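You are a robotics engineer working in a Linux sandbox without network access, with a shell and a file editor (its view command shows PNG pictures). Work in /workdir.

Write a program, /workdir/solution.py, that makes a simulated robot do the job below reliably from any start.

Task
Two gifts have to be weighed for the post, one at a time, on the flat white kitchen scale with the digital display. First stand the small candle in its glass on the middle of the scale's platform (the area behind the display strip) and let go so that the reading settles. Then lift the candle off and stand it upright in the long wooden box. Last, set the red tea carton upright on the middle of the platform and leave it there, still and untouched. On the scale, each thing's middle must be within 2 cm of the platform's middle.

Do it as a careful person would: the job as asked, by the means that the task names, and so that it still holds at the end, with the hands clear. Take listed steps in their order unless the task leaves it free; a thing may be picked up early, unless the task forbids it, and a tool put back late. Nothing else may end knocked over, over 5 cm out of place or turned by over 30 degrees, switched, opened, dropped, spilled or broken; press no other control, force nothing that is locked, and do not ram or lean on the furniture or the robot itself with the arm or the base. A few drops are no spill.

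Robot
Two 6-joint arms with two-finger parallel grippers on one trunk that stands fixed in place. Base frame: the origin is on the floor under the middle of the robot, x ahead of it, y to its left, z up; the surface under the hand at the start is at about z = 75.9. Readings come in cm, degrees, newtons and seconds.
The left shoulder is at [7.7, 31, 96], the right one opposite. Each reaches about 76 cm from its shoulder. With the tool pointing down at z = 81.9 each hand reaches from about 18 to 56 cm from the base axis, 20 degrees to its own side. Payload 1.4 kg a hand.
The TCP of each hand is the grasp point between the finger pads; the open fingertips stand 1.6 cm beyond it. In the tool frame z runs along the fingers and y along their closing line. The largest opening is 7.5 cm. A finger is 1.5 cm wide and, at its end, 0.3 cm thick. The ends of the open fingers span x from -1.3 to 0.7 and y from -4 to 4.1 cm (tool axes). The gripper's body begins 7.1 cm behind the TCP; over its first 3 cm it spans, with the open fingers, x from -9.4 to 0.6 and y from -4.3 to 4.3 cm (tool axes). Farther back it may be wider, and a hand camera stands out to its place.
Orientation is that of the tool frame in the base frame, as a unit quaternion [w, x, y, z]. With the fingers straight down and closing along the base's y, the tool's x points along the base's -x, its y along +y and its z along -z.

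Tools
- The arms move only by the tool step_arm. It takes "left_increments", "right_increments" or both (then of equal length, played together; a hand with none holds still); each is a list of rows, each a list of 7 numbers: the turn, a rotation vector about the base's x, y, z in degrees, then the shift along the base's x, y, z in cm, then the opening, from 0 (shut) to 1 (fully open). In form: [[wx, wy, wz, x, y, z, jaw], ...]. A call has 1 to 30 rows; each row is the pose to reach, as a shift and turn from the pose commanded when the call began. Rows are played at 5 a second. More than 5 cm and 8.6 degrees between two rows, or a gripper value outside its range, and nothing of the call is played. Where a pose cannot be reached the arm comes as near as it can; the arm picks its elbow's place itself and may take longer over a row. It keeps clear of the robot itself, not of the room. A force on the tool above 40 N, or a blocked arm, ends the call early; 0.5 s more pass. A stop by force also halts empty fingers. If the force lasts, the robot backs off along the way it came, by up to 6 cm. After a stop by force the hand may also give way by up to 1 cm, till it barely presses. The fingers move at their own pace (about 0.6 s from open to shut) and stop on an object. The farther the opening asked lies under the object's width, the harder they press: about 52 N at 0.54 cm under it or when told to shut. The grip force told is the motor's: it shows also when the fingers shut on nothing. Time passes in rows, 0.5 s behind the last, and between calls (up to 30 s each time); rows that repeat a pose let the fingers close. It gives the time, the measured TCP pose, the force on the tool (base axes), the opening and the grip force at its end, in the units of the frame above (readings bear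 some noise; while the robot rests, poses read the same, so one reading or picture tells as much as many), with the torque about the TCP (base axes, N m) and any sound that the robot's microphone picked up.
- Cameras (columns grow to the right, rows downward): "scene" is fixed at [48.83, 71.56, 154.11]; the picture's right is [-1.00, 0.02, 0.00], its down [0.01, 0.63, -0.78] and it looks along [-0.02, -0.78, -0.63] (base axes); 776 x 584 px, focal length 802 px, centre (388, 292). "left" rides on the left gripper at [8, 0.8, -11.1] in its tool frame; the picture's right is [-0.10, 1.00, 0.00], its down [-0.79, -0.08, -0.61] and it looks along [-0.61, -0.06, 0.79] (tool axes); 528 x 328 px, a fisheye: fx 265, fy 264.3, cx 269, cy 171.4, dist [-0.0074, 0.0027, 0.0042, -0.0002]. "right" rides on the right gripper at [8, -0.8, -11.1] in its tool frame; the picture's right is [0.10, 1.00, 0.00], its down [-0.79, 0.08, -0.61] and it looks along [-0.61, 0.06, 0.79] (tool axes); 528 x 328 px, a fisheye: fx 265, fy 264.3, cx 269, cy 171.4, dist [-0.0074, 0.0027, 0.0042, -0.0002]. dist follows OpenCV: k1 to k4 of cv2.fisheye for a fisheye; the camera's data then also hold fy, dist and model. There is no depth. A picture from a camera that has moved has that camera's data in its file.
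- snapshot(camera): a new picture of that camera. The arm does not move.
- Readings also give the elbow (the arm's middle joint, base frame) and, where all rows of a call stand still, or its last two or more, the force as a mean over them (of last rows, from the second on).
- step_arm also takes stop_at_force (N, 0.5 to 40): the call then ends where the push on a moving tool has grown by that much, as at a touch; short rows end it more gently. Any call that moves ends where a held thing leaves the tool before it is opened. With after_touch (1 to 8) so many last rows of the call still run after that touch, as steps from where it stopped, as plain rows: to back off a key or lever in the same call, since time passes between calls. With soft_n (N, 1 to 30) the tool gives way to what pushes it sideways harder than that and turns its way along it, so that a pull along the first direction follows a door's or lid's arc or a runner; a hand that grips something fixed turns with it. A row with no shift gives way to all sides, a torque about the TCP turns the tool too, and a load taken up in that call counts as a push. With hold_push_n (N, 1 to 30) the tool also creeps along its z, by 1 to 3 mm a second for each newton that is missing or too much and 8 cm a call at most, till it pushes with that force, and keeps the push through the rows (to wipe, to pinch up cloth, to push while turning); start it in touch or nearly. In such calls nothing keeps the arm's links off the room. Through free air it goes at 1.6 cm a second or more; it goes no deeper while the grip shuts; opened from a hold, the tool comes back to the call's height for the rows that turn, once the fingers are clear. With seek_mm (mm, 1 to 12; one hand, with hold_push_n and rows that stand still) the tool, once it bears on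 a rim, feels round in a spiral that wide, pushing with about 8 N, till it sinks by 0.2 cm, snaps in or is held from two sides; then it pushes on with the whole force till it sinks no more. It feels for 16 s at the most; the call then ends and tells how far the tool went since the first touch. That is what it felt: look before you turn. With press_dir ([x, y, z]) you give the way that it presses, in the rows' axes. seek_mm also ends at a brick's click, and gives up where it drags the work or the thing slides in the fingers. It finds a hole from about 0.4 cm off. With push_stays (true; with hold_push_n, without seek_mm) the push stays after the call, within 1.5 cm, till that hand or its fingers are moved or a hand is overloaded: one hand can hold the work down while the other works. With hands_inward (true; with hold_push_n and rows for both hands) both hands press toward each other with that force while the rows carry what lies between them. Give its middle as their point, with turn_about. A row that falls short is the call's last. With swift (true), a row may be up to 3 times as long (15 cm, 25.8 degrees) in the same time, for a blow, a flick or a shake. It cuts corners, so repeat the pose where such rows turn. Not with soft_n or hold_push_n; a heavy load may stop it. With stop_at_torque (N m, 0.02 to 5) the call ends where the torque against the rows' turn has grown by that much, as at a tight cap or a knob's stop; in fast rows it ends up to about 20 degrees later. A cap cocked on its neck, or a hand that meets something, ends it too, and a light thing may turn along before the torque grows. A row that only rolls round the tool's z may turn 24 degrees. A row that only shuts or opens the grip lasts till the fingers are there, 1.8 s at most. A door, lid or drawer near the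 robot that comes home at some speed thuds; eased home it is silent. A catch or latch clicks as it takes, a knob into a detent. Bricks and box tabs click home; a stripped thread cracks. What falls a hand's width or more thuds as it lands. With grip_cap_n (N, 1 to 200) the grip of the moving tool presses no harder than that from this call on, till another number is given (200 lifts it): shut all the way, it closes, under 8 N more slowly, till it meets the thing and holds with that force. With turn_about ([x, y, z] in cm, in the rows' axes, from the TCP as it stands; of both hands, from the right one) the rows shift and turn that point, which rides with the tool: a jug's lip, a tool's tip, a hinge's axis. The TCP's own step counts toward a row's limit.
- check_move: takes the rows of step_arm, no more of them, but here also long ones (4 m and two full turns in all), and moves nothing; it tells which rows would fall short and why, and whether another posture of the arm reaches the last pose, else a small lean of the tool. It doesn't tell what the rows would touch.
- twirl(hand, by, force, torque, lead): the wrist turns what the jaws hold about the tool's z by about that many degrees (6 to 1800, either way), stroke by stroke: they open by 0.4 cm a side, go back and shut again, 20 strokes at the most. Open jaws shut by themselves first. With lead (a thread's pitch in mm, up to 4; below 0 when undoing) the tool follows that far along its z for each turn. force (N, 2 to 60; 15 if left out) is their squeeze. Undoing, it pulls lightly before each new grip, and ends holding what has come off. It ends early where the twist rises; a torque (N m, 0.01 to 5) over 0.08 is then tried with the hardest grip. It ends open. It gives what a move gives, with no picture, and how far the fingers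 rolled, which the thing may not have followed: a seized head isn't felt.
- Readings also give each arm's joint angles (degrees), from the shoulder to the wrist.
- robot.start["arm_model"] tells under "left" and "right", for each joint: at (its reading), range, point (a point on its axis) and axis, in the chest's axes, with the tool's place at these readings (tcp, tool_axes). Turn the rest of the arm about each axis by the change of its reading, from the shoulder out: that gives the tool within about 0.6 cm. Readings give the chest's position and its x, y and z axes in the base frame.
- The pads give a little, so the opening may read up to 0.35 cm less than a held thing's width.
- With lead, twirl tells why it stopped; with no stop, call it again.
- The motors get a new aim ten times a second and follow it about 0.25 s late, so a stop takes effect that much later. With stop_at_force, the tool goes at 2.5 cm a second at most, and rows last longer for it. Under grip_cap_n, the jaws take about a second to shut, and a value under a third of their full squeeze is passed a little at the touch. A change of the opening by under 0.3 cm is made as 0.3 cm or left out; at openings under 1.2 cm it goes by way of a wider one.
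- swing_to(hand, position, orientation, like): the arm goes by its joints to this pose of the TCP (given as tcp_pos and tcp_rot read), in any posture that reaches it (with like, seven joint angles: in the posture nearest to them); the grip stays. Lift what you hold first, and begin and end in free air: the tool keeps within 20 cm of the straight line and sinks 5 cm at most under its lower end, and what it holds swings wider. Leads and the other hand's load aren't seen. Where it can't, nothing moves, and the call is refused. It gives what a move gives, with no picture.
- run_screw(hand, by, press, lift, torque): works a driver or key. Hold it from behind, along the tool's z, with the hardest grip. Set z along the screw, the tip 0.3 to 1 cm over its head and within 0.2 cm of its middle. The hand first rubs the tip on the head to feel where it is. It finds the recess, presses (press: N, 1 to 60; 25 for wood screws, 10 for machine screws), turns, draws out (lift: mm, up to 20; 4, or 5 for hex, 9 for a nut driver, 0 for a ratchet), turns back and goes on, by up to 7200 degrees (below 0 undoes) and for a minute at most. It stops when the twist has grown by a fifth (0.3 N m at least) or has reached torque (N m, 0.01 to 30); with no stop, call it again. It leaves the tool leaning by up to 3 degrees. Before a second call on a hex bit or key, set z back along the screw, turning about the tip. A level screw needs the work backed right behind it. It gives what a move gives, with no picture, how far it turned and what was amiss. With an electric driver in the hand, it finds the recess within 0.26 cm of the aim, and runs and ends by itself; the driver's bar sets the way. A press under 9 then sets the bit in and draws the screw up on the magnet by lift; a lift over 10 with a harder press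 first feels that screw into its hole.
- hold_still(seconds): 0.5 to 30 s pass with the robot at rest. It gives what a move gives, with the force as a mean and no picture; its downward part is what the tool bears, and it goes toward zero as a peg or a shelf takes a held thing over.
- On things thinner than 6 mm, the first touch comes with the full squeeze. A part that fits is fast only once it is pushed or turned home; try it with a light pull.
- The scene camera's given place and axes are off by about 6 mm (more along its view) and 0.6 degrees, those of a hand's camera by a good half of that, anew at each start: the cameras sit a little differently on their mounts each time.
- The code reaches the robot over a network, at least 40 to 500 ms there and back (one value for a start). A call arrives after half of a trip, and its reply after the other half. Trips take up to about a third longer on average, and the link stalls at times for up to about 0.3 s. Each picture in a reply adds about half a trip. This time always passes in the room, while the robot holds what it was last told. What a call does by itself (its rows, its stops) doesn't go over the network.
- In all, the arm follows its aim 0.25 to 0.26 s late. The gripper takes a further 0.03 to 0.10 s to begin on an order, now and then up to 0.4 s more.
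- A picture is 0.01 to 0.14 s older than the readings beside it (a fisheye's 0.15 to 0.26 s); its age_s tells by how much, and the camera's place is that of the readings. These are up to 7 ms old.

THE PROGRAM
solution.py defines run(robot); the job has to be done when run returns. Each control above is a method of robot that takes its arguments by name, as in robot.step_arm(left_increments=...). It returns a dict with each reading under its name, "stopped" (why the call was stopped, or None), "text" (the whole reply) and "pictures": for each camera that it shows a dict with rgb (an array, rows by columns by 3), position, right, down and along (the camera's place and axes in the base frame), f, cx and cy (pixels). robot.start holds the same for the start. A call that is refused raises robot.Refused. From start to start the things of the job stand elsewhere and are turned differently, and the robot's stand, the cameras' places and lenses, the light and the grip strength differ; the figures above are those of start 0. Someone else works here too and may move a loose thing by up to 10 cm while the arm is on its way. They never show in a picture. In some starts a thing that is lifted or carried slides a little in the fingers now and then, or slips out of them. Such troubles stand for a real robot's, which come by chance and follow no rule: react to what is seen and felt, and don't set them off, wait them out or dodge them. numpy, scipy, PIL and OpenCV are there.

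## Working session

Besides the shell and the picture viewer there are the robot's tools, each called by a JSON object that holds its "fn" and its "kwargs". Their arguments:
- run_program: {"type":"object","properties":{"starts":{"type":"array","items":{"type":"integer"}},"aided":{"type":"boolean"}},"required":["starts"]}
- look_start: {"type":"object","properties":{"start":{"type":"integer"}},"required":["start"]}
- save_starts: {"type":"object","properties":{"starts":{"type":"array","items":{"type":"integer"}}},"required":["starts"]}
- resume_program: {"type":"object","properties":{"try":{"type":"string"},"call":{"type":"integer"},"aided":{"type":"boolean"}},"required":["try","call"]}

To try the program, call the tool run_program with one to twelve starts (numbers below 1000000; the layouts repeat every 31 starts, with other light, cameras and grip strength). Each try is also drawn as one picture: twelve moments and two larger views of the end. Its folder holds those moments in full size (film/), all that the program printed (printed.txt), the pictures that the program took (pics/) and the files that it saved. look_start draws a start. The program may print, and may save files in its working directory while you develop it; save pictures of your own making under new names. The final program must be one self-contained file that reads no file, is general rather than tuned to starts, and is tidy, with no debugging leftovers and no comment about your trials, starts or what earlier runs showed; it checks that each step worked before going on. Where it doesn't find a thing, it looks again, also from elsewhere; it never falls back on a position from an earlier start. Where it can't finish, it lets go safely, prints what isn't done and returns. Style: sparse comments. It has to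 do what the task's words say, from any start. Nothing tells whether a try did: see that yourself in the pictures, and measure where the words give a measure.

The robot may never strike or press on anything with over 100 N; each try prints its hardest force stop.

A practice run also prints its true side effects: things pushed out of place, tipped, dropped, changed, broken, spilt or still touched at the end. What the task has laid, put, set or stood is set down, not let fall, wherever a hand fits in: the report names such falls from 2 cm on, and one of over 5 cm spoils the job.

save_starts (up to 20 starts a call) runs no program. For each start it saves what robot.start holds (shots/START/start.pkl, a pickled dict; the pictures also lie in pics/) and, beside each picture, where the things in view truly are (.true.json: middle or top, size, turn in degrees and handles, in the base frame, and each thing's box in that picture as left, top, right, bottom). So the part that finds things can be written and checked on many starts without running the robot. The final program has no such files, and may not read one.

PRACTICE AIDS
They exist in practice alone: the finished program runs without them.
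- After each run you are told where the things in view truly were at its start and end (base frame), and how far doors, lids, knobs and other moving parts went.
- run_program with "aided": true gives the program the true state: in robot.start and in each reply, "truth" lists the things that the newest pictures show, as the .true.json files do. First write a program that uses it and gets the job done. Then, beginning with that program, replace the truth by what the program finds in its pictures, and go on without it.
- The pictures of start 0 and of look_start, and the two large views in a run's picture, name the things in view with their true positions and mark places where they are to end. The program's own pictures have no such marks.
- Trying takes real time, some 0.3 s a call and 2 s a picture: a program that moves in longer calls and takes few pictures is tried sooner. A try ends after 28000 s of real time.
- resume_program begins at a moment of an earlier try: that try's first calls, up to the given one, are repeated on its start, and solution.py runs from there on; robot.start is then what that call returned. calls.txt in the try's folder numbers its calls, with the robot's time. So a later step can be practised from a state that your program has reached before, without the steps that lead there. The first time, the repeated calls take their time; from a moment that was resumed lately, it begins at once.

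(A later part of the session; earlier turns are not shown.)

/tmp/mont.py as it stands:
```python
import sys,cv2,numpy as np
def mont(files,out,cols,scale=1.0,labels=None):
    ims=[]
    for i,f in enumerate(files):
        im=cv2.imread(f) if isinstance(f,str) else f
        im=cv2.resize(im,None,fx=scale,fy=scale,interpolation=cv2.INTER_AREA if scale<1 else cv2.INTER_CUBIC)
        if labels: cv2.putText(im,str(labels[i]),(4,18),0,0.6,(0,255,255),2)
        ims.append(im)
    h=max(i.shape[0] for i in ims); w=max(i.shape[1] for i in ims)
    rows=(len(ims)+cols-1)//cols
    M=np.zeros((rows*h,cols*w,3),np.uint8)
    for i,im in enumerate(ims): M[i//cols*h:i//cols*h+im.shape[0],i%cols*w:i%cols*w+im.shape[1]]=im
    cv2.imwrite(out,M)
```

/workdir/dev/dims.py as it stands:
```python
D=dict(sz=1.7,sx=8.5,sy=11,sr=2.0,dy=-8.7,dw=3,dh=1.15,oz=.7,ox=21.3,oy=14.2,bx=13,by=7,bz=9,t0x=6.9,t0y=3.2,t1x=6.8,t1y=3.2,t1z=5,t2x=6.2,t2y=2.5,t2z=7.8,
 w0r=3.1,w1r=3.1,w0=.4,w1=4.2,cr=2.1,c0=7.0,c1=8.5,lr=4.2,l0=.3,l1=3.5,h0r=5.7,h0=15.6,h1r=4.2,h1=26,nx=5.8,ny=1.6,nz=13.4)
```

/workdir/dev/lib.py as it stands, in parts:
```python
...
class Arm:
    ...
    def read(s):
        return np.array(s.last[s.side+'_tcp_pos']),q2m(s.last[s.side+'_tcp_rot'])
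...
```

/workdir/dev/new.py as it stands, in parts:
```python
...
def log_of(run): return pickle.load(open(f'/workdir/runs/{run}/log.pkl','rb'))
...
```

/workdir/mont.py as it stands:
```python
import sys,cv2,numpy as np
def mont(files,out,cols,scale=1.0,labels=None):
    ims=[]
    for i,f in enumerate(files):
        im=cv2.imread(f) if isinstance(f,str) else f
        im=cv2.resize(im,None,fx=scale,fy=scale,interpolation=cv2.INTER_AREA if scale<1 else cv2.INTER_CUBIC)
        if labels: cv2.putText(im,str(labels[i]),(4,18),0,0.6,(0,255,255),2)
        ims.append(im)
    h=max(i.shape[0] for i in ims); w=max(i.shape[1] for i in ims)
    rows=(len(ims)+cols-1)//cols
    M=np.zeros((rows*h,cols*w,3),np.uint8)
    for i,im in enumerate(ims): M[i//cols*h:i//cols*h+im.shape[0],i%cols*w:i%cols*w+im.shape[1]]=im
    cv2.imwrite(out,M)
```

```bash
cd /workdir && cat dev/lib.py dev/e2.py dev/e3.py dev/base.py dev/fit0.py dev/mk.sh; cat shots/0/pics/000_scene.true.json | head -c 2500
```

```text
import pickle, time
LOG=[]
_f=open('dev.txt','w')
def dprint(*a): print(*a,file=_f,flush=True)

def keep(tag,r):
    LOG.append((tag,r))
def dump():
    pickle.dump(LOG,open('log.pkl','wb'))
class Arm:
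    def __init__(s,robot,side):
        s.robot=robot; s.side=side; s.kin=Kin(robot.start,side); s.last=robot.start
        s.p=np.array(robot.start[side+'_tcp_pos']); s.R=q2m(robot.start[side+'_tcp_rot']); s.jaw=1.0
    def read(s):
        return np.array(s.last[s.side+'_tcp_pos']),q2m(s.last[s.side+'_tcp_rot'])
    def line(s,p,R=None,jaw=None,step=3.0,turn=6.0,hold=0,tag='',**kw):
        R=s.R if R is None else R; jaw=s.jaw if jaw is None else jaw
        p=np.array(p,float)
        w=Rot.from_matrix(R@s.R.T).as_rotvec(degrees=True); d=p-s.p
        n=int(max(1,np.ceil(np.linalg.norm(d)/step),np.ceil(np.linalg.norm(w)/turn)))
        poses=[(s.p+d*k/n,Rot.from_rotvec(w*k/n,degrees=True).as_matrix()@s.R) for k in range(1,n+1)]+[(p,R)]*hold
        return s.play(poses,jaw,tag,**kw)
    def play(s,poses,jaw,tag='',**kw):
        for i in range(0,len(poses),30):
            part=poses[i:i+30]
            rows=[[*map(float,Rot.from_matrix(R@s.R.T).as_rotvec(degrees=True)),*map(float,p-s.p),float(jaw)] for p,R in part]
            r=s.robot.step_arm(**{s.side+'_increments':rows},**kw)
            s.last=r; s.p,s.R=part[-1]; s.jaw=jaw
            r['cmd']=(s.side,s.p.copy(),s.R.copy()); keep(tag,r)
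            pr,Rr=s.read()
            dprint(tag,s.side,'t',r['time_s'],'cmd',s.p.round(2),'err',(pr-s.p).round(2),Rot.from_matrix(Rr@s.R.T).as_rotvec(degrees=True).round(1),'F',r[s.side+'_contact_force'],'w',r[s.side+'_grip_width'],r[s.side+'_grasp_force'],r['stopped'],[k for k in r if 'reach' in k or 'sound' in k])
            if r['stopped']:
                dprint(r['text']); break
        return r
    def snap(s,cam=None,tag='snap'):
        r=s.robot.snapshot(camera=cam or s.side); keep(tag,r); return r
    def fk(s,q):
        p,R,_=s.kin.c.fk(np.insert(q,2,0)); return p,R
    def goto(s,p,R,hold=1,tag='',**kw):
        q0,_=s.kin.ik(s.p,s.R); q1,sl=s.kin.ik(p,R)
        if sl<0.1 or (q1<s.kin.lo+2).any() or (q1>s.kin.hi-2).any(): print('UNREACHABLE',tag,p,q1.round(),sl); return None
        for n in range(1,200):
            P=[s.fk(q0+(q1-q0)*k/n) for k in range(n+1)]
            if all(np.linalg.norm(a[0]-b[0])<4 and Rot.from_matrix(a[1]@b[1].T).magnitude()<np.radians(7.5) for a,b in zip(P,P[1:])): break
        return s.play(P[1:-1]+[(np.array(p,float),R)]*(1+hold),s.jaw,tag,**kw)
def run(robot):
    keep('start',robot.start)
    T={t['name']:t for t in robot.start['truth']}
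    S=np.array(T['kitchen scale pan']['top'])
    A={k:Arm(robot,k) for k in('left','right')}
    for k,sg in(('left',1),('right',-1)):
        A[k].goto([22,sg*50,102],tool_rot(sg*50,15),tag='park')
    A['left'].snap('scene')
    for k,sg in(('left',1),('right',-1)):
        a=A[k]; d=S-a.kin.base; az=np.degrees(np.arctan2(d[1],d[0]))
        for back,z,dy,pitch,roll in ((22,100,0,0,0),(14,99,0,0,0),(18,104,0,15,0),(12,100,25,10,0),(12,100,-25,10,0),(12,98,0,25,0),(14,98,0,40,0),(8,97,0,40,0),(8,97,25,40,0),(8,97,-25,40,0),(16,97,0,55,0),(12,98,0,10,60),(12,98,0,10,-60),(14,99,0,0,0)):
            p=S-back*np.array([np.cos(np.radians(az)),np.sin(np.radians(az)),0]); p[2]=z
            if a.goto(p,tool_rot(az+dy,pitch,roll),tag='view'): a.snap()
        p=S.copy(); p[2]=98; R=tool_rot(az,55); a.goto(p,R,tag='far'); a.snap('scene')
        if k=='left':
            for ax in range(3):
                for st in (.2,.2,.2,.2,-.2,-.2,-.2,-.2,-.2,-.2,.4):
                    p=p+np.eye(3)[ax]*st; a.line(p,R,tag='step%d'%ax)
        a.goto([22,sg*50,102],tool_rot(sg*50,15),tag='park')
    dump()
np.set_printoptions(precision=2,suppress=True)
def tr(r,name):
    for t in r.get('truth',[]):
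        if t['name']==name and 'centre' in t: return t['centre'],t['yaw'],t['tilt']
def settle(a,p,R,n=2):
    for _ in range(n):
        pr,Rr=a.read()
        if np.linalg.norm(pr-p)<.15: break
        a.line(a.p+(p-pr),R,tag='settle')
def run(robot):
  try:
    keep('start',robot.start)
    A={k:Arm(robot,k) for k in('left','right')}
    for k,sg in(('left',1),('right',-1)):
        A[k].goto([22,sg*50,102],tool_rot(sg*50,15),tag='park')
    r=A['left'].snap('scene'); W=world_of(r['truth']); C=W['jar candle'][:2]
    S=np.array([t['top'] for t in r['truth'] if t['name']=='kitchen scale pan'][0])
    k='left' if C[1]>0 else 'right'; a=A[k]; az=np.degrees(np.arctan2(*(C-a.kin.base[:2])[::-1]))
    lat,dy=(-3.3,-10) if k=='left' else (3.3,-15)
    for pitch in range(45,80):
        R=tool_rot(az+dy,pitch); g=np.r_[C,83.2]+rz(az+dy)@[0,lat,0]
        if a.kin.ik(g,R)[1]>1.5: break
    print('pitch',pitch); fw=rz(az+dy)[:,0]; a.jaw=3.2/7.5
    x=np.zeros(6); Q=np.eye(3)
    for i,off in enumerate(([-14,12],[-8,8],[-3,5],[0,3.5])):
        p=g+fw*off[0]+[0,0,off[1]]-x[3:]
        a.goto(p,Q.T@R,tag='appr'); r=a.snap(); W.update(world_of(r['truth'])); C=W['jar candle'][:2]; g=np.r_[C,83.2]+rz(az+dy)@[0,lat,0]
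        x,sd,w=fit_cam(Cam(r['pictures'][k]),W,a.read()[0]); Q=Rot.from_rotvec(x[:3],degrees=True).as_matrix(); print(x,sd.max(),C)
    R=Q.T@R; settle(a,g+[0,0,3.0]-x[3:],R); a.snap()
    a.line(a.p+[0,0,-2.5],step=1,tag='down'); settle(a,g-x[3:],R); r=a.snap(); a.snap('scene'); print('down',a.read()[0]+x[3:]-g,tr(r,'jar candle'))
    a.line(a.p,jaw=0,hold=3,tag='shut',grip_cap_n=30); r=a.snap(); print('shut',a.last[k+'_grip_width'],a.last[k+'_grasp_force'],tr(r,'jar candle'))
    a.line(a.p+[0,0,5],step=1.5,tag='lift'); r=a.snap(); a.snap('scene'); print('lift',a.last[k+'_grip_width'],tr(r,'jar candle'),a.read()[0]+x[3:])
    az2=np.degrees(np.arctan2(*(S[:2]-a.kin.base[:2])[::-1])); yaw=az2+(-25 if k=='left' else -15); R2=rz(yaw-az-dy)@R
    g2=np.r_[S[:2],84.2]+rz(yaw)@[0,lat,0]-x[3:]
    a.line(a.p+[0,0,3]-fw*5,step=2); a.line(g2+[0,0,7],R2,step=2,turn=4,tag='carry'); r=a.snap(); a.snap('scene'); print('carried',a.last[k+'_grip_width'],tr(r,'jar candle'))
    for dz in (3,1.5,1,.5,0,-.5,-1,-1.5):
        a.line(g2+[0,0,dz],step=1,hold=2,tag='set'); r=a.snap(); print('set',dz,a.read()[0]-a.p,a.last[k+'_contact_force'],tr(r,'jar candle'))
    a.snap('scene'); a.line(a.p+[0,0,1],jaw=3.2/7.5,hold=2,tag='open'); a.line(a.p+[0,0,6],step=2); r=a.snap(); a.snap('scene'); print('free',tr(r,'jar candle'))
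  finally: dump()
import sys; sys.path.insert(0,'/workdir')
exec(open('/workdir/dev/kin.py').read()); exec(open('/workdir/dev/cam.py').read())
import pickle,json,glob
from mont import mont
np.set_printoptions(precision=2,suppress=True,linewidth=160)
def truth_of(s):
    th={}
    for c in ['scene','left','right']:
        for t in json.load(open(f'/workdir/shots/{s}/pics/000_{c}.true.json'))['things']:
            th.setdefault(t['name']+('_top' if 'top' in t else ''),t)
    if 'peg box' not in th and 'peg box_top' in th:
        t=th['peg box_top']; th['peg box']=dict(centre=t['top'][:2]+[80.5],yaw=t['yaw'])
    return th
def start_of(s): return pickle.load(open(f'/workdir/shots/{s}/start.pkl','rb'))
def rz(a):
    c,s=np.cos(np.radians(a)),np.sin(np.radians(a)); return np.array([[c,-s,0],[s,c,0],[0,0,1.]])
def rect(c,ctr,yaw,z,half,S,grid=2):
    xx,yy=np.meshgrid(np.arange(-half,half,1/S),np.arange(half,-half,-1/S))
    P=np.stack([xx,yy,0*xx],-1)@rz(yaw).T+[ctr[0],ctr[1],z]
    uv=c.project(P).astype(np.float32)
    im=cv2.remap(c.rgb[...,::-1].copy(),uv[...,0],uv[...,1],cv2.INTER_CUBIC)
    if grid:
        for a in range(-int(half)//grid*grid,int(half),grid):
            k=int((a+half)*S); cv2.line(im,(k,0),(k,6),(255,0,0),1); cv2.putText(im,str(a),(k-5,18),0,.35,(255,0,0),1)
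            k=int((half-a)*S); cv2.line(im,(0,k),(6,k),(255,0,0),1); cv2.putText(im,str(a),(8,k+3),0,.35,(255,0,0),1)
    return im
# development fitter: camera pose from known things
from scipy.ndimage import map_coordinates
def lab(rgb): return cv2.cvtColor(rgb.astype(np.float32)/255,cv2.COLOR_RGB2Lab)
def samp(img,uv):
    uv=np.asarray(uv,np.float32); sh=uv.shape[:-1]; n=int(np.prod(sh)); w=1024; pad=(-n)%w
    m=np.concatenate([uv.reshape(-1,2),np.zeros((pad,2),np.float32)]).reshape(-1,w,2)
    o=cv2.remap(img,m,None,cv2.INTER_LINEAR,borderMode=cv2.BORDER_CONSTANT)
    return o.reshape((-1,)+img.shape[2:])[:n].reshape(sh+img.shape[2:])
def seg(a,b,step=0.7):
    a=np.array(a,float);b=np.array(b,float);n=max(2,int(np.linalg.norm(b-a)/step)); t=(np.arange(n)+.5)/n
    return a+(b-a)*t[:,None],np.tile(unit(b-a),(n,1))
def arc(c,rx,ry,z,a0=0,a1=360,n=24):
    a=np.radians(a0+(a1-a0)*(np.arange(n)+.5)/n); T=np.c_[-rx*np.sin(a),ry*np.cos(a),0*a]
    return np.c_[c[0]+rx*np.cos(a),c[1]+ry*np.sin(a),z+0*a],T/np.linalg.norm(T,axis=1)[:,None]
def cat(L): return np.concatenate([l[0] for l in L]),np.concatenate([l[1] for l in L])
def rrect(c,hx,hy,r,z):
    L=[]; cs=[(1,1),(-1,1),(-1,-1),(1,-1)]
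    for i,(sx,sy) in enumerate(cs):
        ctr=np.array([c[0]+sx*(hx-r),c[1]+sy*(hy-r)]); nx,ny=cs[(i+1)%4]; c2=np.array([c[0]+nx*(hx-r),c[1]+ny*(hy-r)])
        if r: L.append(arc(ctr,r,r,z,90*i,90*i+90,4))
        o=r*np.array([np.cos(np.radians(90*i+90)),np.sin(np.radians(90*i+90))])
        L.append(seg([*(ctr+o),z],[*(c2+o),z]))
    return cat(L)
def prism(rings,eye,crease=True):
    V=[np.array([[hx,hy,z],[-hx,hy,z],[-hx,-hy,z],[hx,-hy,z]]) for hx,hy,z in rings]; L=[]
    vis=[[np.cross(V[k][(i+1)%4]-V[k][i],V[k+1][i]-V[k][i])@(eye-V[k][i])>0 for i in range(4)] for k in range(len(V)-1)]
    for i in range(4):
        j=(i+1)%4
        if vis[0][i]: L.append(seg(V[0][i],V[0][j]))
        if vis[-1][i] or eye[2]>rings[-1][2]: L.append(seg(V[-1][i],V[-1][j]))
        for k in range(len(V)-1):
            if vis[k][i]!=vis[k][i-1]: L.append(seg(V[k][i],V[k+1][i]))
            if k and vis[k][i]!=vis[k-1][i]: L.append(seg(V[k][i],V[k][j]))
    return cat(L)
def cyl(r,z0,z1,eye):
    d=np.hypot(*eye[:2]); a=np.degrees(np.arctan2(eye[1],eye[0])); h=np.degrees(np.arccos(min(r/d,1)))
    L=[arc((0,0),r,r,z0,a-h,a+h,10),arc((0,0),r,r,z1,a-h,a+h,10)]
    if eye[2]>z1: L.append(arc((0,0),r,r,z1,a+h,a+360-h,10))
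    for s in(-1,1):
        x,y=r*np.cos(np.radians(a+s*h)),r*np.sin(np.radians(a+s*h)); L.append(seg([x,y,z0],[x,y,z1],0.5))
    return cat(L)
D=dict(tx=6.55,ty=2.6,tf=5.3,wr=3.2,w0=0.5,w1=4.4,ss=8.5,sl=11,sr=2.0,dy=-8.7,dw=3,dh=1.15,bx=13,by=7,bz=9,tl=7,tw=3.3,th=7.8,sz=1.8,ox=21.3,oy=14.2)
MODELS={
 'kitchen scale':lambda e,D:cat([rrect((0,0),D['ss'],D['sl'],D['sr'],D['sz']),rrect((0,D['dy']),D['dw'],D['dh'],0,1.8),arc((5.5,-8.6),.95,.95,2.0,n=8)]),
 'peg box':lambda e,D:prism([(D['bx'],D['by'],0),(D['bx'],D['by'],D['bz'])],e),
 'tea box':lambda e,D:prism([(D['tl'],D['tw'],0),(D['tl'],D['tw'],D['tf']),(D['tx'],D['ty'],D['th'])],e),
 'jar candle':lambda e,D:cyl(D['wr'],0.8+D['w0'],0.8+D['w1'],e),
 'oval tray':lambda e,D:arc((0,0),D['ox'],D['oy'],0.8,n=60),
}
def world_of(truth):
    W={}
    for t in truth:
        if t['name'] in MODELS and 'centre' in t: W[t['name']]=np.array([*t['centre'][:2],t['yaw']])
    if 'jar candle' in W and 'oval tray' not in W:
        c=W['jar candle']; o=rz(c[2]+135)@[5.9,3.0,0]; W['oval tray']=np.array([c[0]+o[0],c[1]+o[1],c[2]+50])
    return W
def points(W,eye,D=D):
    L=[];ids=[]
    for k,p in W.items():
        R=rz(p[2]); o=np.array([p[0],p[1],76.0]); P,T=MODELS[k]((eye-o)@R,D); L.append((P@R.T+o,T@R.T)); ids+=[k]*len(P)
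    return (*cat(L),np.array(ids))
def moved(c,x,pivot):
    import copy; d=copy.copy(c); Q=Rot.from_rotvec(x[:3],degrees=True).as_matrix(); d.R=Q@c.R; d.o=pivot+Q@(c.o-pivot)+x[3:6]; return d
def tensor(c,s):
    g=cv2.GaussianBlur(lab(c.rgb)*np.float32([1,1.5,1.5]),(0,0),s); gx=cv2.Sobel(g,-1,1,0)/8; gy=cv2.Sobel(g,-1,0,1)/8
    J=np.dstack([(gx*gx).sum(2),(gx*gy).sum(2),(gy*gy).sum(2)])*s
    dark=cv2.dilate(cv2.morphologyEx((c.rgb.max(2)<90).astype(np.uint8),cv2.MORPH_OPEN,np.ones((7,7))),np.ones((7,7)))
    J[dark>0]=0; return J
def normals(c,P,T):
    uv=c.project(P); t=c.project(P+0.05*T)-uv; t/=np.linalg.norm(t,axis=-1,keepdims=True)+1e-9; return uv,np.stack([-t[...,1],t[...,0]],-1)
def strength(J,uv,n):
    j=samp(J,uv); a,b=n[...,0],n[...,1]
    e=np.sqrt(np.maximum(j[...,0]*a*a+2*j[...,1]*a*b+j[...,2]*b*b,0))-np.sqrt(np.maximum(j[...,0]*b*b-2*j[...,1]*a*b+j[...,2]*a*a,0))
    return np.maximum(e,0)
def fit_cam(c,W,pivot,hand=True):
    J=tensor(c,2.5); P,T,ids=points(W,c.o); best=(-1,None)
    g=np.arange(-7,7.1,1) if hand else np.arange(-1.2,1.3,.3)
    for roll in (np.arange(-6,6.1,2) if hand else [0]):
        c1=moved(c,np.r_[c.R[:,2]*roll,0,0,0],c.o); uv,n=normals(c1,P,T)
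        for a in g:
            for b in g:
                w=c.R@[a,b,roll]; e=strength(J,moved(c,np.r_[w,0,0,0],c.o).project(P),n); s=(e/(e+2)).sum()
                if s>best[0]: best=(s,w)
    w=best[1]; Q=Rot.from_rotvec(w,degrees=True).as_matrix()
    x=np.r_[w,c.o-pivot-Q@(c.o-pivot)]; J=tensor(c,0.9); pri=np.diag(1/np.array([6,6,6,1.5,1.5,1.5])**2)
    for L in (8,8,6,6,4,4,3,2,2):
        c1=moved(c,x,pivot); P,T,ids=points(W,c1.o); uv,n=normals(c1,P,T); o=np.arange(-L,L+.1,.25)
        e=strength(J,uv[:,None]+o[None,:,None]*n[:,None],n[:,None]); i=(e*np.exp(-(o/L)**2)).argmax(1); m=e[np.arange(len(i)),i]
        d=o[i]; w=(m/(m+2))**2*(np.abs(d)<L)/(1+(d/(L/3))**2)
        A=np.stack([((moved(c,x+np.eye(6)[k]*.01,pivot).project(P)-uv)*n).sum(1)/.01 for k in range(6)],1)
        H=A.T@(A*w[:,None])/2+pri; x=x+np.linalg.solve(H,A.T@(w*d)/2-pri@x)
    return x,np.sqrt(np.diag(np.linalg.inv(H))),w.sum()
def draw(c,W,S=2,D=D):
    im=cv2.resize(c.rgb[...,::-1].copy(),None,fx=S,fy=S,interpolation=cv2.INTER_CUBIC); P,T,_=points(W,c.o,D)
    for u in (c.project(P)+.5)*S-.5: cv2.circle(im,tuple(np.clip(np.round(u),-99,9999).astype(int).tolist()),1,(255,0,0),-1)
    return im
#!/bin/bash
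cd /workdir/dev; cat "$@" > /workdir/solution.py
{"time_s": 0.0, "things": [{"name": "jar candle", "centre": [73.3, 7.6, 80.1], "size": [7.0, 7.0, 6.6], "yaw": -135.0, "tilt": 0, "foot_top_z": [76.8, 83.4], "box": [142, 395, 205, 472]}, {"name": "kitchen scale pan", "top": [54.3, -6.5, 77.8], "size": [14.6, 14.0], "yaw": -45.0}, {"name": "peg box", "top": [26.2, 8.8, 76.7], "size": [24.6, 12.6], "yaw": 95.0}, {"name": "tea box", "centre": [66.5, -22.6, 79.9], "size": [14.0, 6.6, 7.8], "yaw": -135.0, "tilt": 0, "foot_top_z": [76.0, 83.8], "box": [208, 234, 306, 330]}, {"name": "kitchen scale tare button", "centre": [50.8, -17.7, 77.9], "handles": [[50.8, -17.7, 78.1]], "moves": "slides", "axis": [0.0, 0.0, -1.0], "now": -0.0, "shut_open": [0.0, 0.2], "box": [355, 307, 368, 316]}, {"name": "peg box", "centre": [26.2, 8.8, 80.5], "size": [26.0, 14.0, 9.0], "yaw": 95.0, "tilt": 0, "foot_top_z": [76.0, 85.0], "box": [484, 334, 619, 512]}, {"name": "kitchen scale", "centre": [53.0, -7.8, 76.9], "size": [17.0, 22.0, 1.8], "yaw": -45.0, "tilt": 0, "foot_top_z": [76.0, 77.8], "box": [249, 300, 438, 434]}]}
```

View /workdir/start0/pics/000_scene.png

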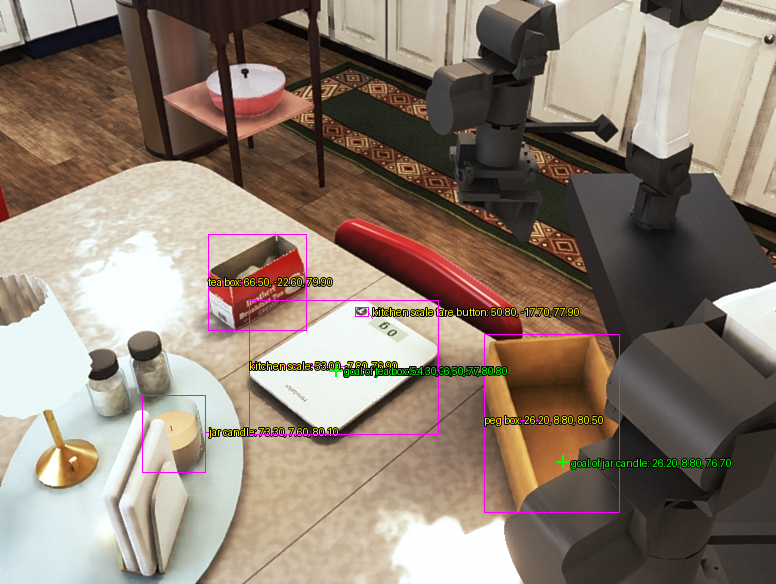

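```bash
mkdir -p /tmp/v; cd /workdir && cat > /tmp/f1.py <<'E'
exec(open('/workdir/dev/new.py').read())
L=log_of('004_start0')
ims=[];
st=L[0][1]
print({k:(v if k!='rgb' else v.shape) for k,v in st['pictures']['left'].items()})
print(st['left_tcp_pos'],st['left_tcp_rot'])
for run in ('004_start0','004_start1','004_start4'):
    L=log_of(run)
    for side in ('left','right'):
        ps=[r['pictures'][side]['rgb'] for t,r in L if t=='snap' and side in r['pictures']]
        med=np.percentile(np.array(ps),70,axis=0).astype(np.uint8)
        ims.append(med[130:,110:430,::-1])
mont(ims,'/tmp/v/a.png',2,2.4)
E
python3 /tmp/f1.py
```

```text
{'position': array([ 19.17,  45.4 , 112.37]), 'right': array([0.1 , 1.  , 0.01]), 'down': array([ 0.79, -0.08,  0.61]), 'along': array([ 0.61, -0.05, -0.79]), 'f': 265.0, 'cx': 269.0, 'cy': 171.4, 'fy': 264.3, 'dist': array([-0.01,  0.  ,  0.  , -0.  ]), 'model': 'fisheye', 'age_s': 0.217, 'rgb': (328, 528, 3)}
[27.16, 44.77, 101.16] [-0.002, -0.001, 1.0, 0.005]
```

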